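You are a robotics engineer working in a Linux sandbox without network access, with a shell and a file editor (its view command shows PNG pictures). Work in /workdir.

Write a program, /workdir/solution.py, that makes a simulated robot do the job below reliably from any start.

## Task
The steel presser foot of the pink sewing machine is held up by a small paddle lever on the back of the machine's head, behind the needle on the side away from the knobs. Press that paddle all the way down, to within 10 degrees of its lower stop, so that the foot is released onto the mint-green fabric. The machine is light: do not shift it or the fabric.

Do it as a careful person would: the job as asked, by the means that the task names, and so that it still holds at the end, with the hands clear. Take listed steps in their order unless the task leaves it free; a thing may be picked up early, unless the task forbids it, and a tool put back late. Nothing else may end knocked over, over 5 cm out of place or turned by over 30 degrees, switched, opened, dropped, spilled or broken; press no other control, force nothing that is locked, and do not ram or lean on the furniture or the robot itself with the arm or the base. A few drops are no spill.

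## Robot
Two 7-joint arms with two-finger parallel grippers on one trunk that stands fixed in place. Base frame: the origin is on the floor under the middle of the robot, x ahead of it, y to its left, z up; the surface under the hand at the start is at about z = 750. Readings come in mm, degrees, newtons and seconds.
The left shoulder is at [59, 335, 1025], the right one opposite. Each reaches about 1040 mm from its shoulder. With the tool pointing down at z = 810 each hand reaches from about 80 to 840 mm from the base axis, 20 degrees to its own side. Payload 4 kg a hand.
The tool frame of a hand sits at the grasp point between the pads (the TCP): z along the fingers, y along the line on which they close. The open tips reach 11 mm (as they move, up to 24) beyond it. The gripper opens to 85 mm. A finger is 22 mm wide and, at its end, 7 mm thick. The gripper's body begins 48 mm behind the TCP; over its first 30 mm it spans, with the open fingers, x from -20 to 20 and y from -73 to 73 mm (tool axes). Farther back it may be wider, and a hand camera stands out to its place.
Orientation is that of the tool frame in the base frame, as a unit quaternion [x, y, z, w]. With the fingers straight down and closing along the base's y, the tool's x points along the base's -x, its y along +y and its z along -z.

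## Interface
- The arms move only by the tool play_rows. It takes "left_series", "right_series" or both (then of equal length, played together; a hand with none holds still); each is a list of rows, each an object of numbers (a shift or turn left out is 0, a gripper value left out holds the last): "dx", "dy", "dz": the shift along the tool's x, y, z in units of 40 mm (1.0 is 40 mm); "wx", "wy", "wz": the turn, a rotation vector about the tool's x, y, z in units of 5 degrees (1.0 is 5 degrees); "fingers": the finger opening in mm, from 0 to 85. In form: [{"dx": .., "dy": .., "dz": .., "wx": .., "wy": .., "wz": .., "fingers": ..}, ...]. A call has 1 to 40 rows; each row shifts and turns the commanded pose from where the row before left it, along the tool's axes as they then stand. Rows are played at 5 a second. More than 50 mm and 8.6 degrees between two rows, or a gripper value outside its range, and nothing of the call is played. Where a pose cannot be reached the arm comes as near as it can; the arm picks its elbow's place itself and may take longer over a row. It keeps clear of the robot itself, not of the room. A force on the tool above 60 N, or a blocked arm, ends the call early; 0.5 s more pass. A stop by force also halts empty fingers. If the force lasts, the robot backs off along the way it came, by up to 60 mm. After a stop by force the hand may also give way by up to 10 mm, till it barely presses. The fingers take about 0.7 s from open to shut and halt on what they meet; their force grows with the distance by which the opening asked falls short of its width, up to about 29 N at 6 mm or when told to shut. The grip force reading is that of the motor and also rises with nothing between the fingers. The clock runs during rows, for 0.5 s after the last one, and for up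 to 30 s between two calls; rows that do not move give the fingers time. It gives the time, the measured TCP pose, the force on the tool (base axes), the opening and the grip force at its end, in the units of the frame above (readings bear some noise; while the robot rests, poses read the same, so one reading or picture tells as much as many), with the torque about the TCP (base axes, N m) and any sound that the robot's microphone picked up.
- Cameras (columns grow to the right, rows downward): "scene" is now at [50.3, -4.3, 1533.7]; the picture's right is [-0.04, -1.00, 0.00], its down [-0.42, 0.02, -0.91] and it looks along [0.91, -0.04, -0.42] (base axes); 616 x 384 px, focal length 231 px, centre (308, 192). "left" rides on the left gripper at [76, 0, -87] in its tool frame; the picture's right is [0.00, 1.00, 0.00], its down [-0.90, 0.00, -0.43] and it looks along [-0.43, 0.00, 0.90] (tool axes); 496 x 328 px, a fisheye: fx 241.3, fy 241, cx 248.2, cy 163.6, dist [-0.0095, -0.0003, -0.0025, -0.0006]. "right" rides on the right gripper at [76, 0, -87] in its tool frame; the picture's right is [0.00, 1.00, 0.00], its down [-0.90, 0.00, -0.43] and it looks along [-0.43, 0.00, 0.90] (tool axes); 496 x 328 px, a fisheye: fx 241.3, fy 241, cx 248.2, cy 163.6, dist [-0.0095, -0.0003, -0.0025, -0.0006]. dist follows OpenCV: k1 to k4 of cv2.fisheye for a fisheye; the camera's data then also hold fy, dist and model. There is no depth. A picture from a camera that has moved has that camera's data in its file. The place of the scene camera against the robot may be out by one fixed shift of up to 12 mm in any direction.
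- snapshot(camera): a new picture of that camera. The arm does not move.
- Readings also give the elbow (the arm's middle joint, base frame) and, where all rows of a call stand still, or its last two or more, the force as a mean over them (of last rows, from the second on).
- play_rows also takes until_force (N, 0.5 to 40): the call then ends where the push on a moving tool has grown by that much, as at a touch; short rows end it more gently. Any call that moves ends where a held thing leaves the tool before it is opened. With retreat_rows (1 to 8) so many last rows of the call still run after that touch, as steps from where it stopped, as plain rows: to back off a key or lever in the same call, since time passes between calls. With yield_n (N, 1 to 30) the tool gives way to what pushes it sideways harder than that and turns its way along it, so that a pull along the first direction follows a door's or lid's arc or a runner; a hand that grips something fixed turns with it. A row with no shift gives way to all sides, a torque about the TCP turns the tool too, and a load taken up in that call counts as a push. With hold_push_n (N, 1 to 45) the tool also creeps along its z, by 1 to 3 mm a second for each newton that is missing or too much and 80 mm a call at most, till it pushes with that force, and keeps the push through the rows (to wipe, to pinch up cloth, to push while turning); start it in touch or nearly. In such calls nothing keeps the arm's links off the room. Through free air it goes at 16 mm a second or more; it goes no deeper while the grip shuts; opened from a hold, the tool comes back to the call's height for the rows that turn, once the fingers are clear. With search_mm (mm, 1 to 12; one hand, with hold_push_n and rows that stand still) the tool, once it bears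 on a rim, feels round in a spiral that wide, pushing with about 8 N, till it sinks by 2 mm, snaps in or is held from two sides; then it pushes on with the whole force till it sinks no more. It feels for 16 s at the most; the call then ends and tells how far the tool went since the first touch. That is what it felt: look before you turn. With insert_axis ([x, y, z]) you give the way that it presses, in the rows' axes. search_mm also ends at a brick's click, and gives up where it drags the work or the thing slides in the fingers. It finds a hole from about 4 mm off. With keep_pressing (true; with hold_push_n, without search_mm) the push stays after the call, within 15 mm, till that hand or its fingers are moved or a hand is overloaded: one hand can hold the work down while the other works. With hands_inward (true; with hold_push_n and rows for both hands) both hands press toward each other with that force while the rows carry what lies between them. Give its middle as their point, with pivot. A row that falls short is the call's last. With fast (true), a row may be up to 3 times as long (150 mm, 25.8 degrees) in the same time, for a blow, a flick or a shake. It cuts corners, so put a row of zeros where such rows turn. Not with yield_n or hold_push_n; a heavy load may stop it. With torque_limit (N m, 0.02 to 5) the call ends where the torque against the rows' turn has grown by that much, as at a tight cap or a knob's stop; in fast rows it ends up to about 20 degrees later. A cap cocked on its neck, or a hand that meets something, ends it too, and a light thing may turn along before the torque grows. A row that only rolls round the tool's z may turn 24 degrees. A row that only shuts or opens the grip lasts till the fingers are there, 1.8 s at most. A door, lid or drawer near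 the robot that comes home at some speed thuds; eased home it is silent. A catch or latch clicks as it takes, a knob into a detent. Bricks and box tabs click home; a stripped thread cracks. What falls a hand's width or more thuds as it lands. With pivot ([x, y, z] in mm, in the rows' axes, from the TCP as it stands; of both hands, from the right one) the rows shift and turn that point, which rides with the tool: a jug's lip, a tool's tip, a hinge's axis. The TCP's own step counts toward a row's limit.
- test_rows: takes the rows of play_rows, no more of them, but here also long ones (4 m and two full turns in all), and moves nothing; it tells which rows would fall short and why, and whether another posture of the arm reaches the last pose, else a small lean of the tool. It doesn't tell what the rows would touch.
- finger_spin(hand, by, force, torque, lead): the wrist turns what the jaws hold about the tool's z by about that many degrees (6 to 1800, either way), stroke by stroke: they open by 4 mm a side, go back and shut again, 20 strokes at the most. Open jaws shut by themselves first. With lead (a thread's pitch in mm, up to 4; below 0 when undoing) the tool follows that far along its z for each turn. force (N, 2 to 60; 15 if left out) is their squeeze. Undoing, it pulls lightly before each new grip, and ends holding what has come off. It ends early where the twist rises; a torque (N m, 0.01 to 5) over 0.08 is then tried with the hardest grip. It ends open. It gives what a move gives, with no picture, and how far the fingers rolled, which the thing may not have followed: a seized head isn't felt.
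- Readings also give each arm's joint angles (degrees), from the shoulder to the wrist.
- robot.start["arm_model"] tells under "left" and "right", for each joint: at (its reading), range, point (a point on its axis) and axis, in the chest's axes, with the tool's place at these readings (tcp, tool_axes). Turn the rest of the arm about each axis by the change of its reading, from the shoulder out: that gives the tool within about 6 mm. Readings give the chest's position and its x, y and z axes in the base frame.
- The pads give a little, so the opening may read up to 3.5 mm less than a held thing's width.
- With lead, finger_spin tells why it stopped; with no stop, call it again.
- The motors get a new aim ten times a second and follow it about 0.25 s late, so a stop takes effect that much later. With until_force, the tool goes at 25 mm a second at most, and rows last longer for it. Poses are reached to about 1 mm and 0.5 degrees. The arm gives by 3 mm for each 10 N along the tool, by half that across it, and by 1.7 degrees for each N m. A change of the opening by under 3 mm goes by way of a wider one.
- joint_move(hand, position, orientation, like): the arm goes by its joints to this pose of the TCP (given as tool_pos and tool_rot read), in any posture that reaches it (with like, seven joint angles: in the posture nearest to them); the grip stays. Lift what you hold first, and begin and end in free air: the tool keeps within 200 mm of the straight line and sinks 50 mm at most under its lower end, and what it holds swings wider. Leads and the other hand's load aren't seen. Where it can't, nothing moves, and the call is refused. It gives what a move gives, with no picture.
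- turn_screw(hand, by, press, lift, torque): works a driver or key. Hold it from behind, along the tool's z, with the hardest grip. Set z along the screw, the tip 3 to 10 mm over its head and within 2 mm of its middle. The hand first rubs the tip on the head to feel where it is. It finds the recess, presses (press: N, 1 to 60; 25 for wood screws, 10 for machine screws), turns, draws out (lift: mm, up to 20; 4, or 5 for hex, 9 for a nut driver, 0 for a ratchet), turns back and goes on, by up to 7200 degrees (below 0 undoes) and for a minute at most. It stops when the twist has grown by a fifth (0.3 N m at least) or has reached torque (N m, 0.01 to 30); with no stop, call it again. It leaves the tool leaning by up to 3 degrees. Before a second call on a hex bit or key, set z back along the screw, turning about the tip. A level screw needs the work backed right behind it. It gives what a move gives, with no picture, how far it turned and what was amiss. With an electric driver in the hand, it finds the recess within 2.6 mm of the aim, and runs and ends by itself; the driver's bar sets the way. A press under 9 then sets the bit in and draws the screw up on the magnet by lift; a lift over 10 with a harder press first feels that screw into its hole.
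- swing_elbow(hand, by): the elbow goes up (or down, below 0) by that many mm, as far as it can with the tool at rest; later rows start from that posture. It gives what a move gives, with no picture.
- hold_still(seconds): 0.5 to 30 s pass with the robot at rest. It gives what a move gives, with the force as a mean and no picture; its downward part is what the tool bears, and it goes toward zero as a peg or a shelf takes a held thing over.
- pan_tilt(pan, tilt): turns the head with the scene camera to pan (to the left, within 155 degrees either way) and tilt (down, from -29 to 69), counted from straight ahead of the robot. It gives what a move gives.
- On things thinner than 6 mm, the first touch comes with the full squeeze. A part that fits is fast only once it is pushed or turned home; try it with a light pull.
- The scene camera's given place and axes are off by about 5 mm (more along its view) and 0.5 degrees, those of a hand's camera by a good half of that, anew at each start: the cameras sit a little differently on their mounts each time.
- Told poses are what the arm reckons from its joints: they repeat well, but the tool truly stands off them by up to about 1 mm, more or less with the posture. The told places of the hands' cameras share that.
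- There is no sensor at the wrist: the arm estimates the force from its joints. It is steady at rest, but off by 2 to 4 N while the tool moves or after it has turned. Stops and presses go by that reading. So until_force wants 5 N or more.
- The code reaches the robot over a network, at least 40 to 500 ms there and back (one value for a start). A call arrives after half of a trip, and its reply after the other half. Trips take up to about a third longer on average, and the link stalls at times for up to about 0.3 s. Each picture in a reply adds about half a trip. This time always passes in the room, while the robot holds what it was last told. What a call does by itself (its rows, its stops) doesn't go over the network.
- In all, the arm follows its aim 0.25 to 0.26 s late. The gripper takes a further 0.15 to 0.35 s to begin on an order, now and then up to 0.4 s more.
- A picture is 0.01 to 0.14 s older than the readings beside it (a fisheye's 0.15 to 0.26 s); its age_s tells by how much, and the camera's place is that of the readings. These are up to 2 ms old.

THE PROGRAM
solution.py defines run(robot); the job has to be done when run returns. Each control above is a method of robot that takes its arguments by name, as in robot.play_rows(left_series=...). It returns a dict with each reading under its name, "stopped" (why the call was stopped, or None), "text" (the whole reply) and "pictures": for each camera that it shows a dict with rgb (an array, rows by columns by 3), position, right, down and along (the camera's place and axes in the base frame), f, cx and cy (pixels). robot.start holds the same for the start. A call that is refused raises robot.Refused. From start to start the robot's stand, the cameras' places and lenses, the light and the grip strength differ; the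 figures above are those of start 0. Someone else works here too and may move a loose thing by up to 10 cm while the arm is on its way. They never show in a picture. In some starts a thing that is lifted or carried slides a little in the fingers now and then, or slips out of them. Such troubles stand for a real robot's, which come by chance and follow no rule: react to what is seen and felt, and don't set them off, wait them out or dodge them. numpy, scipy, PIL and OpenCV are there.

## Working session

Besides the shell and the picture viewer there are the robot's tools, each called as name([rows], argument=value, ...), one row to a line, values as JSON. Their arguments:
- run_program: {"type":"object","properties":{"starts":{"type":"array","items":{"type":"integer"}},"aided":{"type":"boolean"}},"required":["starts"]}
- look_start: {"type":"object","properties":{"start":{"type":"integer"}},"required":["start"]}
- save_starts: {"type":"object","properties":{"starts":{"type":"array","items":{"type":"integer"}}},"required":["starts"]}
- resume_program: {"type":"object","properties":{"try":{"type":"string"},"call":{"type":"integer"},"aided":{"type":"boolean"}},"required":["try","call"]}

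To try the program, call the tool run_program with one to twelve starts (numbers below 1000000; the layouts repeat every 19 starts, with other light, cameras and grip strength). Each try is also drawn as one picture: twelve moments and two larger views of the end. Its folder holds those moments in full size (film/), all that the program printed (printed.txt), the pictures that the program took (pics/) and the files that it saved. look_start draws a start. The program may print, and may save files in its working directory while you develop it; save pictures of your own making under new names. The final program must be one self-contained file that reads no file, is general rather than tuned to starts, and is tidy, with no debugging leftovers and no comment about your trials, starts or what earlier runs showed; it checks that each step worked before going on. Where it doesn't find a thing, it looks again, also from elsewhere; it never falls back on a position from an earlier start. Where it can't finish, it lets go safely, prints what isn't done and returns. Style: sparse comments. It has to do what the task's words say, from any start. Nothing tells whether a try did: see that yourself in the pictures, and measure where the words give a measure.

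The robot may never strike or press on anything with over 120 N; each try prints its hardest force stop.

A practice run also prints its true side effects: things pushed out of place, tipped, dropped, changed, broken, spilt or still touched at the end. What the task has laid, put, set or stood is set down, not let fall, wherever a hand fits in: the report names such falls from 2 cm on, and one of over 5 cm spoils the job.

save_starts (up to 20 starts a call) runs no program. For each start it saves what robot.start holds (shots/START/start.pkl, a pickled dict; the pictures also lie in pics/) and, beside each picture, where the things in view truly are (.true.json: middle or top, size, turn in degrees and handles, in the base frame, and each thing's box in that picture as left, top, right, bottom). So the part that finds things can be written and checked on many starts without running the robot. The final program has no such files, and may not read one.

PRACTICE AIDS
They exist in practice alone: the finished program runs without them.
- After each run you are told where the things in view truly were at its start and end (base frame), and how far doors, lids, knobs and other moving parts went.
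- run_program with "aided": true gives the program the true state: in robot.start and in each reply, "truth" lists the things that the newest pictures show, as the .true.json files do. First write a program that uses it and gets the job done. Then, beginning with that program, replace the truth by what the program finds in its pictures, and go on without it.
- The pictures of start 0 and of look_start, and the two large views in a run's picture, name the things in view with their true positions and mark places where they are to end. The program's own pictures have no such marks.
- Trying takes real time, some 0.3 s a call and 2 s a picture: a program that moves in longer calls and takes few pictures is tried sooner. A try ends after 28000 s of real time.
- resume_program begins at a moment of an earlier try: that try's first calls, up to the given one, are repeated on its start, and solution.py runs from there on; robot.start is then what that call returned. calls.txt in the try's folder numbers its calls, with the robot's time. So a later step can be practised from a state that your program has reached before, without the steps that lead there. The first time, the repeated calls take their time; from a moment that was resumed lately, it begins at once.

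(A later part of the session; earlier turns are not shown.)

```bash
cd /workdir && ls && cat sol.py
```

```text
M.npy
a.py
b.py
body.py
c.py
cal.py
cal2.py
clr.py
d.py
dev1.py
dev2.py
e.py
fitm.py
lib.py
pics
runs
shots
sol.py
solution.py
start0
t1.py
t2.py
t3.py
t4.py
util.py
"""Release the presser foot of the pink sewing machine by pressing its paddle down.

The machine rocks under a push too small to feel, so the stroke is set by sight.
Machine axes: x toward its back, y toward the needle end, z up; mm and degrees.
"""
import cv2
import numpy as np
from scipy.ndimage import map_coordinates
from scipy.optimize import least_squares, minimize
from scipy.spatial.transform import Rotation

TABLE_Z = 750.0

# Convex parts of the body, each a stack of rounded rectangles (z, x0, x1, y0, y1, radius).
BODY_LAYERS = [
    [(1, -52, 55, -114, 108, 26), (48, -46, 48, -114, 104, 30)],
    [(32, -51, 53, -116, -49, 18), (140, -34, 36, -116, -52, 20)],
    [(142, -33, 35, -116, 74, 22), (195, -26, 27, -112, 75, 16), (210, -20, 20, -100, 72, 16)],
    [(117, -14, 29, 24, 71, 17), (146, -18, 31, 22, 71, 16)],
]
FABRIC_MIDDLE = np.array([-3.0, 85.0, 52.0])
PIVOT = np.array([37.0, 48.0, 127.0])

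# The lever at its lower stop, from its pivot: bars (x0, z0, x1, z1, thickness, width).
LEVER_BARS = [
    (-2.0, -0.2, 4.7, -2.4, 4.2, 3.2),
    (4.7, -2.4, 8.4, -19.5, 4.2, 3.2),
    (8.4, -19.5, 9.1, -30.6, 4.6, 8.6),
]
SWEEP_MIDDLE = np.array([15.0, 0.0, -14.0])

# Spot on the side of the shut fingers (tool axes), and its way as seen from the pivot.
CONTACT = np.array([-11.0, 0.0, 11.0])
ENTRY = np.array([20.0, 65.0, 45.0])
ABOVE = np.array([20.0, 5.0, 30.0])
STROKE = np.array([[20.0, 5.0, -8.0], [18.5, 5.0, -22.0], [16.0, 5.0, -29.0]])
AT_STOP = np.array([10.6, 5.0, -29.0])
WAY_OUT = np.array([[7.0, 0.0, 0.0], [7.0, 70.0, 25.0]])
MM_PER_DEGREE = 0.54
PRESS_DIP = 17.0
LEANS = (10.0, 14.0, 18.0, 22.0, 26.0)

AIM_ANGLE = 2.5
DONE_ANGLE = 5.5
ALLOWED_ANGLE = 8.5
GUARD_FORCE = 9.0

# Camera places around the lever: (degrees behind the machine, degrees above, distance).
OVERVIEW = (0, 40, 380)
HALFWAY = (13, 28, 280)
CLOSE_VIEWS = (
    ((20, 42, 190), (20, 12, 185), (20, 27, 185)),
    ((17, 47, 215), (17, 17, 210), (23, 32, 200)),
)

CAMERA_IN_TOOL = np.array([76.0, 0.0, -87.0])
OPEN, SHUT = 85.0, 0.0
LOOKOUT = np.array([540.0, 220.0, 1130.0])
ELBOW_UP = [0.0, 55.0, 0.0, 60.0, -60.0, 70.0, 20.0]


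class Retry(Exception):
    """A step did not work; back off and begin again."""


class Failed(Exception):
    """The job cannot be done."""


def unit(v):
    return v / np.linalg.norm(v, axis=-1, keepdims=True)


def turn(axis, degrees):
    return Rotation.from_euler(axis, degrees, degrees=True).as_matrix()


def place(frame, points):
    """Base coordinates of points given in a frame (x, y, z, yaw)."""
    return points @ turn("z", frame[3]).T + frame[:3]


def rounded_rectangle(z, x0, x1, y0, y1, radius):
    arc = np.radians(np.linspace(0, 90, 5))
    return np.vstack([
        np.c_[x + sx * radius * (np.cos(arc) - 1), y + sy * radius * (np.sin(arc) - 1), [z] * 5]
        for sx, x in ((-1, x0), (1, x1)) for sy, y in ((-1, y0), (1, y1))])


def bar(x0, z0, x1, z1, thickness, width):
    across = unit(np.array([z0 - z1, 0.0, x1 - x0])) * thickness / 2
    return np.array([(x, y, z) + side * across for x, z in ((x0, z0), (x1, z1))
                     for y in (-width / 2, width / 2) for side in (-1, 1)])


BODY = [np.vstack([rounded_rectangle(*layer) for layer in part]) for part in BODY_LAYERS]
LEVER = np.array([bar(*b) for b in LEVER_BARS])


def body_parts(machine):
    return [place(machine, part) for part in BODY]


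def lever_parts(pivot, angle):
    return place(pivot, LEVER @ turn("y", -angle).T)


# Cameras

def distortion(theta, k):
    return 1 + k[0] * theta**2 + k[1] * theta**4 + k[2] * theta**6 + k[3] * theta**8


def project(cam, points):
    d = points - cam["position"]
    x, y, z = d @ cam["right"], d @ cam["down"], d @ cam["along"]
    if cam.get("model") == "fisheye":
        r = np.hypot(x, y) + 1e-9
        theta = np.arctan2(r, z)
        scale = theta * distortion(theta, cam["dist"]) / r
    else:
        scale = 1 / np.maximum(z, 1e-2)
    return np.stack([cam["cx"] + cam["f"] * x * scale,
                     cam["cy"] + cam.get("fy", cam["f"]) * y * scale], -1)


def sight_line(cam, pixel):
    x = (pixel[0] - cam["cx"]) / cam["f"]
    y = (pixel[1] - cam["cy"]) / cam.get("fy", cam["f"])
    z = 1.0
    if cam.get("model") == "fisheye":
        r = np.hypot(x, y) + 1e-9
        z = r / np.tan(r / distortion(r, cam["dist"]))
    return x * cam["right"] + y * cam["down"] + z * cam["along"]


def colours(rgb):
    """Redness and blueness (log ratios to green) against the room's neutral tone."""
    level = np.log(cv2.GaussianBlur(rgb.astype(np.float32), (0, 0), 0.7) + 8)
    usable = (rgb[..., 1] > 90) & (rgb.max(2) < 250)
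    ratios = level[..., 0] - level[..., 1], level[..., 2] - level[..., 1]
    return [r - np.median(r[usable] if usable.any() else r) for r in ratios]


class View:
    """A pinhole crop of a picture around a point, in which outlines are compared."""

    def __init__(self, picture, middle):
        half_width, size = self.HALF_WIDTH, self.SIZE
        offset = middle - picture["position"]
        along = unit(offset)
        right = unit(np.cross(picture["down"], along))
        down = np.cross(along, right)
        f = size / 2 * np.linalg.norm(offset) / half_width
        self.cam = dict(position=picture["position"], right=right, down=down, along=along,
                        f=f, cx=size / 2, cy=size / 2)
        grid = (np.arange(size) / size * 2 - 1) * half_width
        plane = middle + grid[None, :, None] * right + grid[:, None, None] * down
        self.pixels = project(picture, plane).astype(np.float32)
        self.evidence = self.weigh(picture["rgb"]).astype(np.float32)

    def crop(self, image):
        return cv2.remap(image.astype(np.float32), self.pixels, None, cv2.INTER_LINEAR)

    def cover(self, parts):
        """Mean evidence (-1 to 1) inside the outline of convex parts, and its area."""
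        mask = np.zeros(self.evidence.shape, np.uint8)
        for part in parts:
            corners = np.clip(project(self.cam, part), -2000, 2000)
            cv2.fillConvexPoly(mask, cv2.convexHull(np.int32(corners * 16 + 0.5)), 1, shift=4)
        return cv2.mean(self.evidence, mask)[0], cv2.countNonZero(mask)


class BodyView(View):
    HALF_WIDTH, SIZE = 280.0, 400

    def weigh(self, rgb):
        """Pink counts for the body; fabric, fingers and glare may hide it."""
        red, blue = map(self.crop, colours(rgb))
        bright = self.crop(rgb[..., 0])
        hidden = (self.crop(cv2.erode(rgb.max(2), np.ones((3, 3)))) < 70) | (red < -0.09)
        table = np.percentile(red[~hidden], 20) if not hidden.all() else 0
        limit = table + np.interp(bright, (170, 245), (0.09, 0.05))
        evidence = np.clip((red + 0.4 * np.minimum(blue + 0.03, 0) - limit) / 0.04, -1, 1)
        return np.where(hidden | ((bright > 252) & (evidence < 0)), 0, evidence)


class LeverView(View):
    HALF_WIDTH, SIZE = 45.0, 360

    def weigh(self, rgb):
        """Anything narrow and colourless in front of pink counts for the lever."""
        red = self.crop(colours(rgb)[0])
        disc = cv2.getStructuringElement(cv2.MORPH_ELLIPSE, (61, 61))
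        behind = cv2.morphologyEx(cv2.GaussianBlur(red, (0, 0), 3), cv2.MORPH_CLOSE, disc)
        return np.clip(2 * (behind - red) / np.maximum(0.8 * behind, 0.1) - 1, -1, 1)


def support(views, parts):
    return sum(np.prod(view.cover(parts)) for view in views)


def worst_cover(views, parts):
    return min(view.cover(parts)[0] for view in views)


def climb(score, start, steps):
    best = np.array(start, float)
    for scale in (1.0, -0.5, 0.25):
        simplex = np.vstack([best, best + scale * np.diag(steps)])
        best = minimize(lambda x: -score(x), best, method="Nelder-Mead", options=dict(
            initial_simplex=simplex, xatol=0.05, fatol=1.0, maxfev=200)).x
    return best


def fit_machine(pictures, guesses):
    """The machine's frame that fits the pictures best near these guesses, and how well."""
    def views_around(frame):
        return [BodyView(picture, frame[:3] + (0, 0, 100)) for picture in pictures]

    def score(frame):
        return support(views, body_parts(frame)) - 5 * (frame[2] - TABLE_Z) ** 2

    views = views_around(np.mean(guesses, 0))
    machine = climb(score, max(guesses, key=score), (10, 10, 4, 5))
    return machine, worst_cover(views_around(machine), body_parts(machine))


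def spot_machine(picture):
    """Try the body's outline around each mint patch of the picture."""
    red, _ = colours(picture["rgb"])
    mint = np.uint8((red < -0.1) & (picture["rgb"][..., 1] > 70))
    mint = cv2.morphologyEx(mint, cv2.MORPH_OPEN, np.ones((3, 3)))
    _, _, stats, middles = cv2.connectedComponentsWithStats(mint)
    best, best_cover = None, 0.35
    for patch in 1 + np.argsort(-stats[1:, cv2.CC_STAT_AREA])[:8]:
        line = sight_line(picture, middles[patch])
        if line[2] > -0.2:
            continue
        drop = TABLE_Z + FABRIC_MIDDLE[2] - picture["position"][2]
        fabric = picture["position"] + line * drop / line[2]
        machine, cover = fit_machine([picture], [
            np.r_[fabric - turn("z", yaw) @ FABRIC_MIDDLE, yaw] for yaw in range(-180, 180, 10)])
        if cover > best_cover and np.linalg.norm(place(machine, FABRIC_MIDDLE) - fabric) < 40:
            best, best_cover = machine, cover
    return best


def fit_lever(pictures, machine):
    """The pivot's frame, the lever's angle above its lower stop, and how well they fit."""
    views = [LeverView(picture, place(machine, PIVOT + SWEEP_MIDDLE)) for picture in pictures]

    def score(x):
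        return support(views, lever_parts(np.r_[x[:3], machine[3]], x[3]))

    shifts = (-6, -3, 0, 3, 6)
    guesses = [np.r_[place(machine, PIVOT + (dx, 0, dz)), angle]
               for dx in shifts for dz in shifts for angle in range(0, 76, 5)]
    *position, angle = climb(score, max(guesses, key=score), (2, 4, 2, 5))
    pivot = np.r_[position, machine[3]]
    return pivot, angle, worst_cover(views, lever_parts(pivot, angle))


def refit_pivot(picture, pivot, angle):
    """The pivot's frame by a last look at the paddle; None if it is no longer there."""
    view = LeverView(picture, place(pivot, SWEEP_MIDDLE))

    def shifted(by):
        return np.r_[place(pivot, np.array([by[0], 0, by[1]])), pivot[3]]

    def paddle(by):
        return lever_parts(shifted(by), angle)[-1:]

    by = climb(lambda by: support([view], paddle(by)), (0, 0), (1, 1))
    return shifted(by) if np.hypot(*by) < 4 and worst_cover([view], paddle(by)) > 0.3 else None


def pad_outline():
    """Points on the open pads' outline (tool axes), with its direction and its outer side."""
    half, inner, outer, tip = 9.6, 41.9, 49.9, 10.1
    edges = [((half, inner + 1.5, tip), (half, outer - 1.5, tip), (0, 0, 1), 8),
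             ((half - 3, inner, tip), (4 - half, inner, tip), (0, -1, 1), 10),
             ((-half, inner, tip - 5), (-half, inner, tip - 30), (0, -1, 0), 12),
             ((half, outer, tip - 2.5), (half, outer, tip - 5.5), (0, 1, 0), 5)]
    rows = np.array([(point, unit(np.subtract(b, a)), outward) for a, b, outward, count in edges
                     for point in np.linspace(a, b, count)])
    return np.vstack([rows, rows * (1, -1, 1)]).transpose(1, 0, 2)


def mount_shift(picture, rot):
    """How far the hand camera sits from its told place (tool axes), by the open pads."""
    cam = dict(picture, position=CAMERA_IN_TOOL,
               **{axis: picture[axis] @ rot for axis in ("right", "down", "along")})
    grey = cv2.GaussianBlur(picture["rgb"].mean(2), (0, 0), 0.7)
    points, tangents, outward = pad_outline()
    pixels = project(cam, points)
    normals = unit(project(cam, points + tangents) - pixels)[:, ::-1] * (1, -1)
    normals *= np.sign(((project(cam, points + outward) - pixels) * normals).sum(1))[:, None]

    def sample(at):
        return map_coordinates(grey, [at[..., 1], at[..., 0]], order=1) + 20

    shifts = np.mgrid[-10:11, -10:11, -14:15].reshape(3, -1).T.astype(float)
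    trials = project(cam, points - shifts[:, None])
    contrast = np.log(sample(trials + 2.5 * normals) / sample(trials - 2.5 * normals)).mean(1)
    shift = shifts[contrast.argmax()]
    steps = np.arange(-3, 3.01, 0.25)
    for _ in range(3):
        pixels = project(cam, points - shift)
        profile = sample(pixels[:, None] + steps[:, None] * normals[:, None])
        rise = np.maximum(np.diff(profile), 0) ** 2 + 1e-6
        edge = pixels + (rise @ (steps[1:] - 0.125) / rise.sum(1))[:, None] * normals
        fit = least_squares(lambda s: ((project(cam, points - s) - edge) * normals).sum(1),
                            shift, loss="cauchy", f_scale=0.3)
        shift = fit.x
    return shift if contrast.max() > 0.35 and np.median(abs(fit.fun)) < 0.4 else None


# The arm

class Hand:
    """The left hand, with the pose that it was last told to take."""

    def __init__(self, robot):
        self.robot = robot
        start = robot.start
        model = start["arm_model"]["left"]
        joints = np.array(model["point"])
        self.shoulder = joints[1] @ np.array(start["chest axes"]) + start["chest position"]
        self.reach = 0.975 * np.linalg.norm(np.diff(joints[[1, 3, 5]], axis=0), axis=1).sum()
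        self.length = np.linalg.norm(model["tcp"] - joints[5])
        self.mount_shifts = []
        self.clear_pose = None
        self.pos, self.rot = self.measured(start)
        self.read_pos = self.pos

    @staticmethod
    def measured(reply):
        return (np.array(reply["left_tool_pos"], float),
                Rotation.from_quat(reply["left_tool_rot"]).as_matrix())

    def reaches(self, pos, rot):
        return np.linalg.norm(pos - self.length * rot[:, 2] - self.shoulder) < self.reach

    def arrived(self, reply, pos, rot):
        self.pos, self.rot = self.measured(reply)
        self.read_pos = self.pos
        if reply["stopped"] or np.linalg.norm(self.pos - pos) > 4:
            print("The hand fell short:", reply["stopped"] or "pose not reached")
            return False
        self.pos, self.rot = pos, rot
        return True

    def swing(self, pos, rot):
        reply = self.robot.joint_move(hand="left", position=pos.tolist(), like=ELBOW_UP,
                                      orientation=Rotation.from_matrix(rot).as_quat().tolist())
        return self.arrived(reply, pos, rot) and self.move([], fingers=OPEN)

    def move(self, poses, step=20.0, fingers=None, **options):
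        """Go through the poses on straight lines and settle; tells whether it got there."""
        pos, rot, rows = self.pos, self.rot, []
        for next_pos, next_rot in poses:
            spin = Rotation.from_matrix(rot.T @ next_rot).as_rotvec(degrees=True)
            count = int(max(np.linalg.norm(next_pos - pos) / step, np.linalg.norm(spin) / 5)) + 1
            for i in range(count):
                axes = rot @ Rotation.from_rotvec(spin * i / count, degrees=True).as_matrix()
                row = np.r_[(next_pos - pos) @ axes / 40, spin / 5] / count
                rows.append(dict(zip(("dx", "dy", "dz", "wx", "wy", "wz"), row.tolist())))
            pos, rot = next_pos, next_rot
        rows += [{"dx": 0.0}] * 3 if fingers is None else [{"fingers": fingers}] * 5
        for first in range(0, len(rows), 40):
            reply = self.robot.play_rows(left_series=rows[first:first + 40], **options)
            if reply["stopped"]:
                break
        gripped = fingers is None or abs(reply["left_opening"] - fingers) < 3
        return self.arrived(reply, pos, rot) and gripped

    def withdraw(self):
        return self.clear_pose is None or self.move([self.clear_pose], fingers=OPEN)

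    def look(self, calibrate=False):
        picture = self.robot.snapshot(camera="left")["pictures"]["left"]
        shift = mount_shift(picture, self.rot) if calibrate else None
        if shift is not None:
            self.mount_shifts.append(shift)
        if not self.mount_shifts:
            return picture
        shift = np.median(self.mount_shifts, 0)
        return dict(picture, position=picture["position"] + self.rot @ shift)


def side_axes(yaw, lean, dip):
    """Fingers pointing along the machine from its needle end, the camera behind its back."""
    level = np.array([[1.0, 0, 0], [0, 0, -1], [0, 1, 0]])
    return turn("z", yaw) @ turn("x", dip) @ turn("z", lean) @ level


def reachable_poses(hand, frame, points, tool_point, dip):
    """Poses that put a point of the tool on these points, leaning no more than needed."""
    for lean in LEANS:
        rot = side_axes(frame[3], lean, dip)
        poses = [(place(frame, point) - rot @ tool_point, rot) for point in points]
        if all(hand.reaches(*pose) for pose in poses):
            return poses
    raise Failed("the back of the machine is out of reach")


def view_pose(hand, machine, behind, above, distance):
    eye = PIVOT + SWEEP_MIDDLE + turn("x", above) @ turn("z", -behind) @ (0, distance, 0)
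    return reachable_poses(hand, machine, [eye], CAMERA_IN_TOOL, above)[0]


# The job

def find_machine(robot, hand):
    def pictures():
        for pan in (0, -25, 25):
            robot.pan_tilt(pan=pan, tilt=42)
            yield robot.snapshot(camera="scene")["pictures"]["scene"]
        yield hand.look()
        if hand.swing(LOOKOUT, side_axes(0, 50, 55)):
            yield hand.look(calibrate=True)
            yield robot.snapshot(camera="scene")["pictures"]["scene"]

    for picture in pictures():
        machine = spot_machine(picture)
        if machine is not None:
            return machine
    raise Failed("the sewing machine was not found")


def look_from(hand, machine, view, slack):
    """A picture from that view and the machine's frame in it, unless it has been moved."""
    if not hand.move([view_pose(hand, machine, *view)], fingers=OPEN):
        raise Retry("a place to look from was not reached")
    picture = hand.look(calibrate=True)
    seen, cover = fit_machine([picture], [machine])
    if cover < 0.2 or np.linalg.norm(place(seen, PIVOT) - place(machine, PIVOT)) > slack:
        raise Retry("the machine is not where it was seen before")
    return picture, seen


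def approach(robot, hand):
    """Bring the hand to the machine's needle end; gives the machine's frame."""
    hand.clear_pose = None
    pose = view_pose(hand, find_machine(robot, hand), *OVERVIEW)
    if not hand.swing(*pose):
        raise Retry("the machine's side was not reached")
    machine = find_machine(robot, hand)
    hand.clear_pose = view_pose(hand, machine, *OVERVIEW)
    if not hand.withdraw():
        raise Retry("the machine's side was not reached")
    return look_from(hand, machine, HALFWAY, slack=45)[1]


def measure_lever(hand, machine, views):
    pictures = [look_from(hand, machine, view, slack=20)[0] for view in views]
    if not hand.mount_shifts:
        raise Retry("the pads were not made out in the hand's pictures")
    machine, _ = fit_machine(pictures, [machine])
    pivot, angle, cover = fit_lever(pictures, machine)
    if cover < 0.3 or np.linalg.norm(pivot[:3] - place(machine, PIVOT)) > 10:
        raise Retry("the paddle was not made out")
    return machine, pivot, angle


def press(hand, pivot, angle, aim):
    """Stroke the paddle down and inward with the side of the shut fingers, to that angle."""
    way = [ENTRY, ABOVE, *STROKE, AT_STOP + (aim * MM_PER_DEGREE, 0, 0)]
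    entry, above, *stroke = reachable_poses(hand, pivot, way, CONTACT, PRESS_DIP)
    axes = turn("z", pivot[3])
    if not hand.move([entry], fingers=SHUT):
        raise Retry("the fingers did not get ready")
    try:
        if not hand.move([above], step=5, until_force=GUARD_FORCE):
            raise Retry("the way to the paddle is blocked")
        seen = refit_pivot(hand.look(), pivot, angle)
        if seen is None:
            raise Retry("the paddle is not under the fingers")
        *stroke, (end, rot) = [(pos + seen[:3] - pivot[:3], rot) for pos, rot in stroke]
        free = hand.move(stroke, step=3, until_force=GUARD_FORCE)
        for _ in range(5):
            gap = (hand.read_pos - end) @ axes[:, 0]
            if not free or gap < 0.5:
                break
            free = hand.move([(hand.pos - 0.8 * gap * axes[:, 0], rot)],
                             step=1, until_force=GUARD_FORCE)
    finally:
        hand.move([(hand.pos + axes @ step, hand.rot) for step in WAY_OUT], step=5)


def lower_paddle(hand, machine, views):
    """Press and measure again until the paddle is seen at its stop; gives its angle."""
    aim = AIM_ANGLE
    machine, pivot, angle = measure_lever(hand, machine, views)
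    for _ in range(3):
        if angle <= DONE_ANGLE:
            break
        press(hand, pivot, angle, aim)
        machine, pivot, angle = measure_lever(hand, machine, views)
        if angle < 2 * ALLOWED_ANGLE:
            aim -= min(angle - AIM_ANGLE - 1, 4)
    if angle > ALLOWED_ANGLE:
        raise Retry(f"the paddle is still {angle:.0f} degrees above its stop")
    return angle


def run(robot):
    hand = Hand(robot)
    try:
        hand.look(calibrate=True)
        for attempt in range(4):
            try:
                angle = lower_paddle(hand, approach(robot, hand), CLOSE_VIEWS[attempt % 2])
                print(f"Done: the paddle is {max(angle, 0):.1f} degrees above its lower stop.")
                return
            except (Retry, robot.Refused) as trouble:
                print("Looking again:", trouble)
            finally:
                if not hand.withdraw():
                    print("Not done: the hand did not get all the way back.")
        raise Failed("no attempt worked")
    except (Failed, robot.Refused) as trouble:
        print("Not done: the paddle is not known to be down;", trouble)
```

```bash
cd /workdir && cat dev2.py && cat util.py && ls runs
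```

```text
import pickle
_run=run
def run(robot):
    log=[]
    class Spy:
        Refused=robot.Refused; start=robot.start
        def __getattr__(s,n):
            def f(**k):
                r=getattr(robot,n)(**k); log.append(('call',n,k,r)); return r
            return f
    G=globals()
    for n in ('fit_machine','fit_lever','refit_pivot','mount_shift','spot_machine','look_from'):
        def w(*a,_f=G[n],_n=n,**k):
            r=_f(*a,**k); log.append(('fn',_n,None,r)); return r
        G[n]=w
    try: _run(Spy())
    finally: pickle.dump(log,open('log.pkl','wb'))
import numpy as np,cv2,pickle
def sheet(ims,cols,name,s=1):
    ims=[cv2.resize(i,None,fx=s,fy=s,interpolation=cv2.INTER_CUBIC) if s!=1 else i for i in ims]
    while len(ims)%cols: ims.append(ims[0]*0)
    cv2.imwrite(f'/workdir/pics/{name}.png',np.vstack([np.hstack(ims[i:i+cols]) for i in range(0,len(ims),cols)])[...,::-1])
def project(c,P):
    d=np.asarray(P,float)-c['position']; x,y,z=d@c['right'],d@c['down'],d@c['along']
    if c.get('model')=='fisheye':
        r=np.hypot(x,y)+1e-9; t=np.arctan2(r,z); k=c['dist']
        s=t*(1+k[0]*t**2+k[1]*t**4+k[2]*t**6+k[3]*t**8)/r
    else: s=1/z
    return np.stack([c['cx']+c['f']*x*s,c['cy']+c.get('fy',c['f'])*y*s],-1)
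def ray(c,uv):
    uv=np.asarray(uv,float).reshape(-1,2)
    x=(uv[:,0]-c['cx'])/c['f']; y=(uv[:,1]-c['cy'])/c.get('fy',c['f']); z=np.ones(len(x))
    if c.get('model')=='fisheye':
        td=np.hypot(x,y)+1e-9; t=td.copy(); k=c['dist']
        for _ in range(8): t=td/(1+k[0]*t**2+k[1]*t**4+k[2]*t**6+k[3]*t**8)
        x,y,z=x/td*np.sin(t),y/td*np.sin(t),np.cos(t)
    d=x[:,None]*c['right']+y[:,None]*c['down']+z[:,None]*c['along']
    return d/np.linalg.norm(d,axis=1)[:,None]
def ortho(c,O,U,V,ur,vr,s=6,grid=10):
    u=np.arange(ur[0],ur[1],np.sign(ur[1]-ur[0])/s); v=np.arange(vr[0],vr[1],np.sign(vr[1]-vr[0])/s)
    P=np.array(O,float)+u[None,:,None]*np.array(U)+v[:,None,None]*np.array(V)
    uv=project(c,P).astype(np.float32)
    im=cv2.remap(c['rgb'],uv[...,0],uv[...,1],cv2.INTER_CUBIC)
    if grid:
        for a in range(int(np.ceil(min(ur)/grid))*grid,max(ur),grid):
            i=int(abs(a-ur[0])*s); cv2.putText(im,str(a),(i-8,12),0,0.35,(0,0,255),1)
            for b in range(int(np.ceil(min(vr)/grid))*grid,max(vr),grid):
                j=int(abs(b-vr[0])*s); cv2.circle(im,(i,j),1,(0,0,255),-1); cv2.putText(im,str(b),(0,j+4),0,0.35,(0,0,255),1)
    return im
002_start11
003_start11
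004_start1
005_start2
007_start16
007_start17
007_start2
007_start4
```

run_program(starts=[100,101,102])

```text
start 100: the program ran to its end; ended at 64 s after 30 calls; force stops 0; side effects: none; picture: runs/008_start100/film.png
truly, at the start (base frame, mm): spindle cap middle [717.0, -99.0, 925.0], turned -90.0 degrees; top thread bobbin middle [725.0, -99.0, 924.0], turned -90.0 degrees; thread tension knob middle [716.0, -50.0, 924.0], turned to 135.0 degrees (shut 0.0, open 270.0); start and stop button middle [721.0, -150.0, 854.0], slid to -0.0 (shut 0.0, open 2.0); handwheel middle [766.0, -193.0, 908.0], turned to 0.0 degrees (shut 0.0, open 360.0)
truly, at the end (base frame, mm): presser foot lever middle [809.0, -23.0, 860.0], turned to 3.4 degrees (shut 0.0, open 75.0); thread tension knob middle [716.0, -50.0, 924.0], turned to 135.0 degrees (shut 0.0, open 270.0); needle bar middle [770.0, -21.0, 854.0], slid to 0.2 (shut 0.0, open 15.0); dotted fabric piece middle [761.0, 14.0, 802.0], its own corners [[717.0, 55.0, 795.0], [717.0, -27.0, 804.0], [805.0, -27.0, 804.0], [804.0, 54.0, 790.0]], 97% lying open; floral fabric piece middle [762.0, 15.0, 800.0], its own corners [[718.0, 54.0, 788.0], [718.0, -26.0, 803.0], [806.0, -26.0, 803.0], [806.0, 54.0, 788.0]], 98% lying open; presser foot middle [775.0, -21.0, 820.0], slid to 0.5 (shut 0.0, open 7.0); pin dish middle [830.0, 280.0, 756.0], turned -90.0 degrees; top thread bobbin middle [725.0, -99.0, 924.0], turned -90.0 degrees; spindle cap middle [717.0, -99.0, 925.0], turned -90.0 degrees; bobbin cover middle [734.0, -21.0, 802.0], slid to 0.0 (shut 0.0, open 34.0); bobbin winder spindle middle [772.0, -132.0, 974.0], turned to 0.0 degrees (shut 0.0, open 360.0); sewing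 machine middle [764.0, -71.0, 879.0], turned -90.0 degrees; empty bobbin middle [829.0, 390.0, 760.0], turned -90.0 degrees; pedal cord middle [939.0, 30.0, 753.0]; bobbin of yellow thread middle [829.0, 421.0, 760.0], turned -42.0 degrees; bobbin of pink thread middle [861.0, 421.0, 760.0], turned -81.0 degrees
truly, parts that move: thread tension knob turns from 0 (shut) to 270 (open) degrees: 135 at the start, 135 to 135 on the way, 135 at the end; start and stop button slides from 0 (shut) to 2 (open) mm: -0 at the start, -0 to -0 on the way, -0 at the end; handwheel turns from 0 (shut) to 360 (open) degrees: 0 at the start, 0 to 0 on the way, 0 at the end; presser foot slides from 0 (shut) to 7 (open) mm: 4.5 at the start, 0.5 to 4.5 on the way, 0.5 at the end; sewing pedal turns from 0 (shut) to 10 (open) degrees: -0 at the start, -0 to -0 on the way, -0 at the end; presser foot lever turns from 0 (shut) to 75 (open) degrees: 54.2 at the start, 3.4 to 54.2 on the way, 3.4 at the end; needle bar slides from 0 (shut) to 15 (open) mm: 0.1 at the start, 0.1 to 0.2 on the way, 0.2 at the end; bobbin cover slides from 0 (shut) to 34 (open) mm: 0 at the start, 0 to 0 on the way, 0 at the end
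Done: the paddle is 3.8 degrees above its lower stop.

start 101: the program ran to its end; ended at 73 s after 30 calls; force stops 0; side effects: none; picture: runs/008_start101/film.png
truly, at the start (base frame, mm): start and stop button middle [721.0, -100.0, 854.0], slid to -0.0 (shut 0.0, open 2.0); handwheel middle [766.0, -143.0, 908.0], turned to 0.0 degrees (shut 0.0, open 360.0); bobbin winder spindle middle [772.0, -82.0, 974.0], turned to 0.0 degrees (shut 0.0, open 360.0); lint brush middle [691.0, -216.0, 754.0], turned -82.0 degrees; sewing machine middle [764.0, -21.0, 879.0], turned -90.0 degrees; bobbin cover middle [735.0, 30.0, 802.0], slid to 0.0 (shut 0.0, open 34.0); presser foot middle [775.0, 29.0, 824.0], slid to 4.5 (shut 0.0, open 7.0); dotted fabric piece middle [761.0, 64.0, 802.0], its own corners [[717.0, 104.0, 792.0], [717.0, 23.0, 804.0], [805.0, 23.0, 804.0], [805.0, 104.0, 790.0]], 96% lying open
truly, at the end (base frame, mm): presser foot lever middle [809.0, 27.0, 860.0], turned to 2.4 degrees (shut 0.0, open 75.0); needle bar middle [770.0, 29.0, 854.0], slid to 0.2 (shut 0.0, open 15.0); start and stop button middle [721.0, -100.0, 854.0], slid to -0.0 (shut 0.0, open 2.0); handwheel middle [766.0, -143.0, 908.0], turned to 0.0 degrees (shut 0.0, open 360.0); dotted fabric piece middle [761.0, 64.0, 802.0], its own corners [[717.0, 105.0, 795.0], [717.0, 23.0, 804.0], [805.0, 23.0, 804.0], [804.0, 104.0, 789.0]], 97% lying open; floral fabric piece middle [762.0, 65.0, 800.0], its own corners [[718.0, 104.0, 788.0], [718.0, 24.0, 803.0], [806.0, 24.0, 803.0], [806.0, 104.0, 788.0]], 98% lying open; pin dish middle [830.0, 330.0, 756.0], turned -90.0 degrees; bobbin winder spindle middle [772.0, -82.0, 974.0], turned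 to 0.0 degrees (shut 0.0, open 360.0); presser foot middle [775.0, 29.0, 820.0], slid to 0.5 (shut 0.0, open 7.0); lint brush middle [691.0, -216.0, 754.0], turned -82.0 degrees; bobbin cover middle [735.0, 29.0, 802.0], slid to 0.0 (shut 0.0, open 34.0); empty bobbin middle [829.0, 440.0, 760.0], turned -90.0 degrees; sewing machine middle [764.0, -21.0, 879.0], turned -90.0 degrees; bobbin of yellow thread middle [829.0, 471.0, 760.0], turned -42.0 degrees; bobbin of pink thread middle [861.0, 471.0, 760.0], turned -81.0 degrees; pedal cord middle [939.0, 80.0, 753.0]
truly, parts that move: start and stop button slides from 0 (shut) to 2 (open) mm: -0 at the start, -0 to -0 on the way, -0 at the end; handwheel turns from 0 (shut) to 360 (open) degrees: 0 at the start, 0 to 0 on the way, 0 at the end; bobbin winder spindle turns from 0 (shut) to 360 (open) degrees: 0 at the start, 0 to 0 on the way, 0 at the end; bobbin cover slides from 0 (shut) to 34 (open) mm: 0 at the start, 0 to 0 on the way, 0 at the end; presser foot slides from 0 (shut) to 7 (open) mm: 4.5 at the start, 0.3 to 4.5 on the way, 0.5 at the end; sewing pedal turns from 0 (shut) to 10 (open) degrees: -0 at the start, -0 to -0 on the way, -0 at the end; presser foot lever turns from 0 (shut) to 75 (open) degrees: 54.2 at the start, 2.4 to 54.2 on the way, 2.4 at the end; needle bar slides from 0 (shut) to 15 (open) mm: 0.1 at the start, 0.1 to 0.2 on the way, 0.2 at the end
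Done: the paddle is 2.8 degrees above its lower stop.

start 102: the program ran to its end; ended at 66 s after 30 calls; force stops 0; side effects: none; picture: runs/008_start102/film.png
truly, at the start (base frame, mm): sewing light button middle [685.0, -92.0, 930.0], slid to -0.0 (shut 0.0, open 2.0); spindle cap middle [667.0, -49.0, 925.0], turned -90.0 degrees; speed switch middle [678.0, -101.0, 905.0], slid to 0.0 (shut 0.0, open 10.0); top thread bobbin middle [675.0, -49.0, 924.0], turned -90.0 degrees; handwheel middle [716.0, -143.0, 908.0], turned to 0.0 degrees (shut 0.0, open 360.0); thread tension knob middle [666.0, 0.0, 924.0], turned to 135.0 degrees (shut 0.0, open 270.0); start and stop button middle [671.0, -100.0, 854.0], slid to -0.0 (shut 0.0, open 2.0); dotted fabric piece middle [711.0, 64.0, 802.0], its own corners [[667.0, 104.0, 792.0], [667.0, 23.0, 804.0], [755.0, 23.0, 804.0], [755.0, 104.0, 790.0]], 96% lying open; lint brush middle [641.0, -216.0, 754.0], turned -82.0 degrees; bobbin cover middle [685.0, 30.0, 802.0], slid to 0.0 (shut 0.0, open 34.0); sewing machine middle [714.0, -21.0, 879.0], turned -90.0 degrees; presser foot middle [725.0, 29.0, 824.0], slid to 4.5 (shut 0.0, open 7.0); pin dish middle [780.0, 330.0, 756.0], turned -90.0 degrees; empty bobbin middle [779.0, 440.0, 760.0], turned -90.0 degrees
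truly, at the end (base frame, mm): presser foot lever middle [759.0, 27.0, 860.0], turned to 2.5 degrees (shut 0.0, open 75.0); thread tension knob middle [666.0, 0.0, 924.0], turned to 135.0 degrees (shut 0.0, open 270.0); needle bar middle [720.0, 29.0, 854.0], slid to 0.2 (shut 0.0, open 15.0); dotted fabric piece middle [711.0, 64.0, 802.0], its own corners [[667.0, 105.0, 795.0], [667.0, 23.0, 804.0], [755.0, 23.0, 804.0], [754.0, 104.0, 789.0]], 97% lying open; floral fabric piece middle [712.0, 65.0, 800.0], its own corners [[668.0, 104.0, 788.0], [668.0, 24.0, 803.0], [756.0, 24.0, 803.0], [756.0, 104.0, 788.0]], 99% lying open; presser foot middle [725.0, 29.0, 820.0], slid to 0.5 (shut 0.0, open 7.0); pin dish middle [780.0, 330.0, 756.0], turned -90.0 degrees; sewing light button middle [685.0, -92.0, 930.0], slid to -0.0 (shut 0.0, open 2.0); spindle cap middle [667.0, -49.0, 925.0], turned -90.0 degrees; top thread bobbin middle [675.0, -49.0, 924.0], turned -90.0 degrees; bobbin cover middle [685.0, 30.0, 802.0], slid to 0.0 (shut 0.0, open 34.0); bobbin winder spindle middle [722.0, -82.0, 974.0], turned to -0.0 degrees (shut 0.0, open 360.0); handwheel middle [716.0, -143.0, 908.0], turned to -0.0 degrees (shut 0.0, open 360.0); start and stop button middle [671.0, -100.0, 854.0], slid to -0.0 (shut 0.0, open 2.0); empty bobbin middle [779.0, 440.0, 760.0], turned -90.0 degrees; sewing machine middle [714.0, -21.0, 879.0], turned -90.0 degrees
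truly, parts that move: sewing light button slides from 0 (shut) to 2 (open) mm: -0 at the start, -0 to -0 on the way, -0 at the end; speed switch slides from 0 (shut) to 10 (open) mm: 0 at the start, 0 to 0 on the way, 0 at the end; handwheel turns from 0 (shut) to 360 (open) degrees: 0 at the start, 0 to 0 on the way, -0 at the end; thread tension knob turns from 0 (shut) to 270 (open) degrees: 135 at the start, 135 to 135 on the way, 135 at the end; start and stop button slides from 0 (shut) to 2 (open) mm: -0 at the start, -0 to -0 on the way, -0 at the end; bobbin cover slides from 0 (shut) to 34 (open) mm: 0 at the start, 0 to 0 on the way, 0 at the end; presser foot slides from 0 (shut) to 7 (open) mm: 4.5 at the start, 0.5 to 4.5 on the way, 0.5 at the end; presser foot lever turns from 0 (shut) to 75 (open) degrees: 54.2 at the start, 2.5 to 54.2 on the way, 2.5 at the end
Done: the paddle is 2.7 degrees above its lower stop.
```

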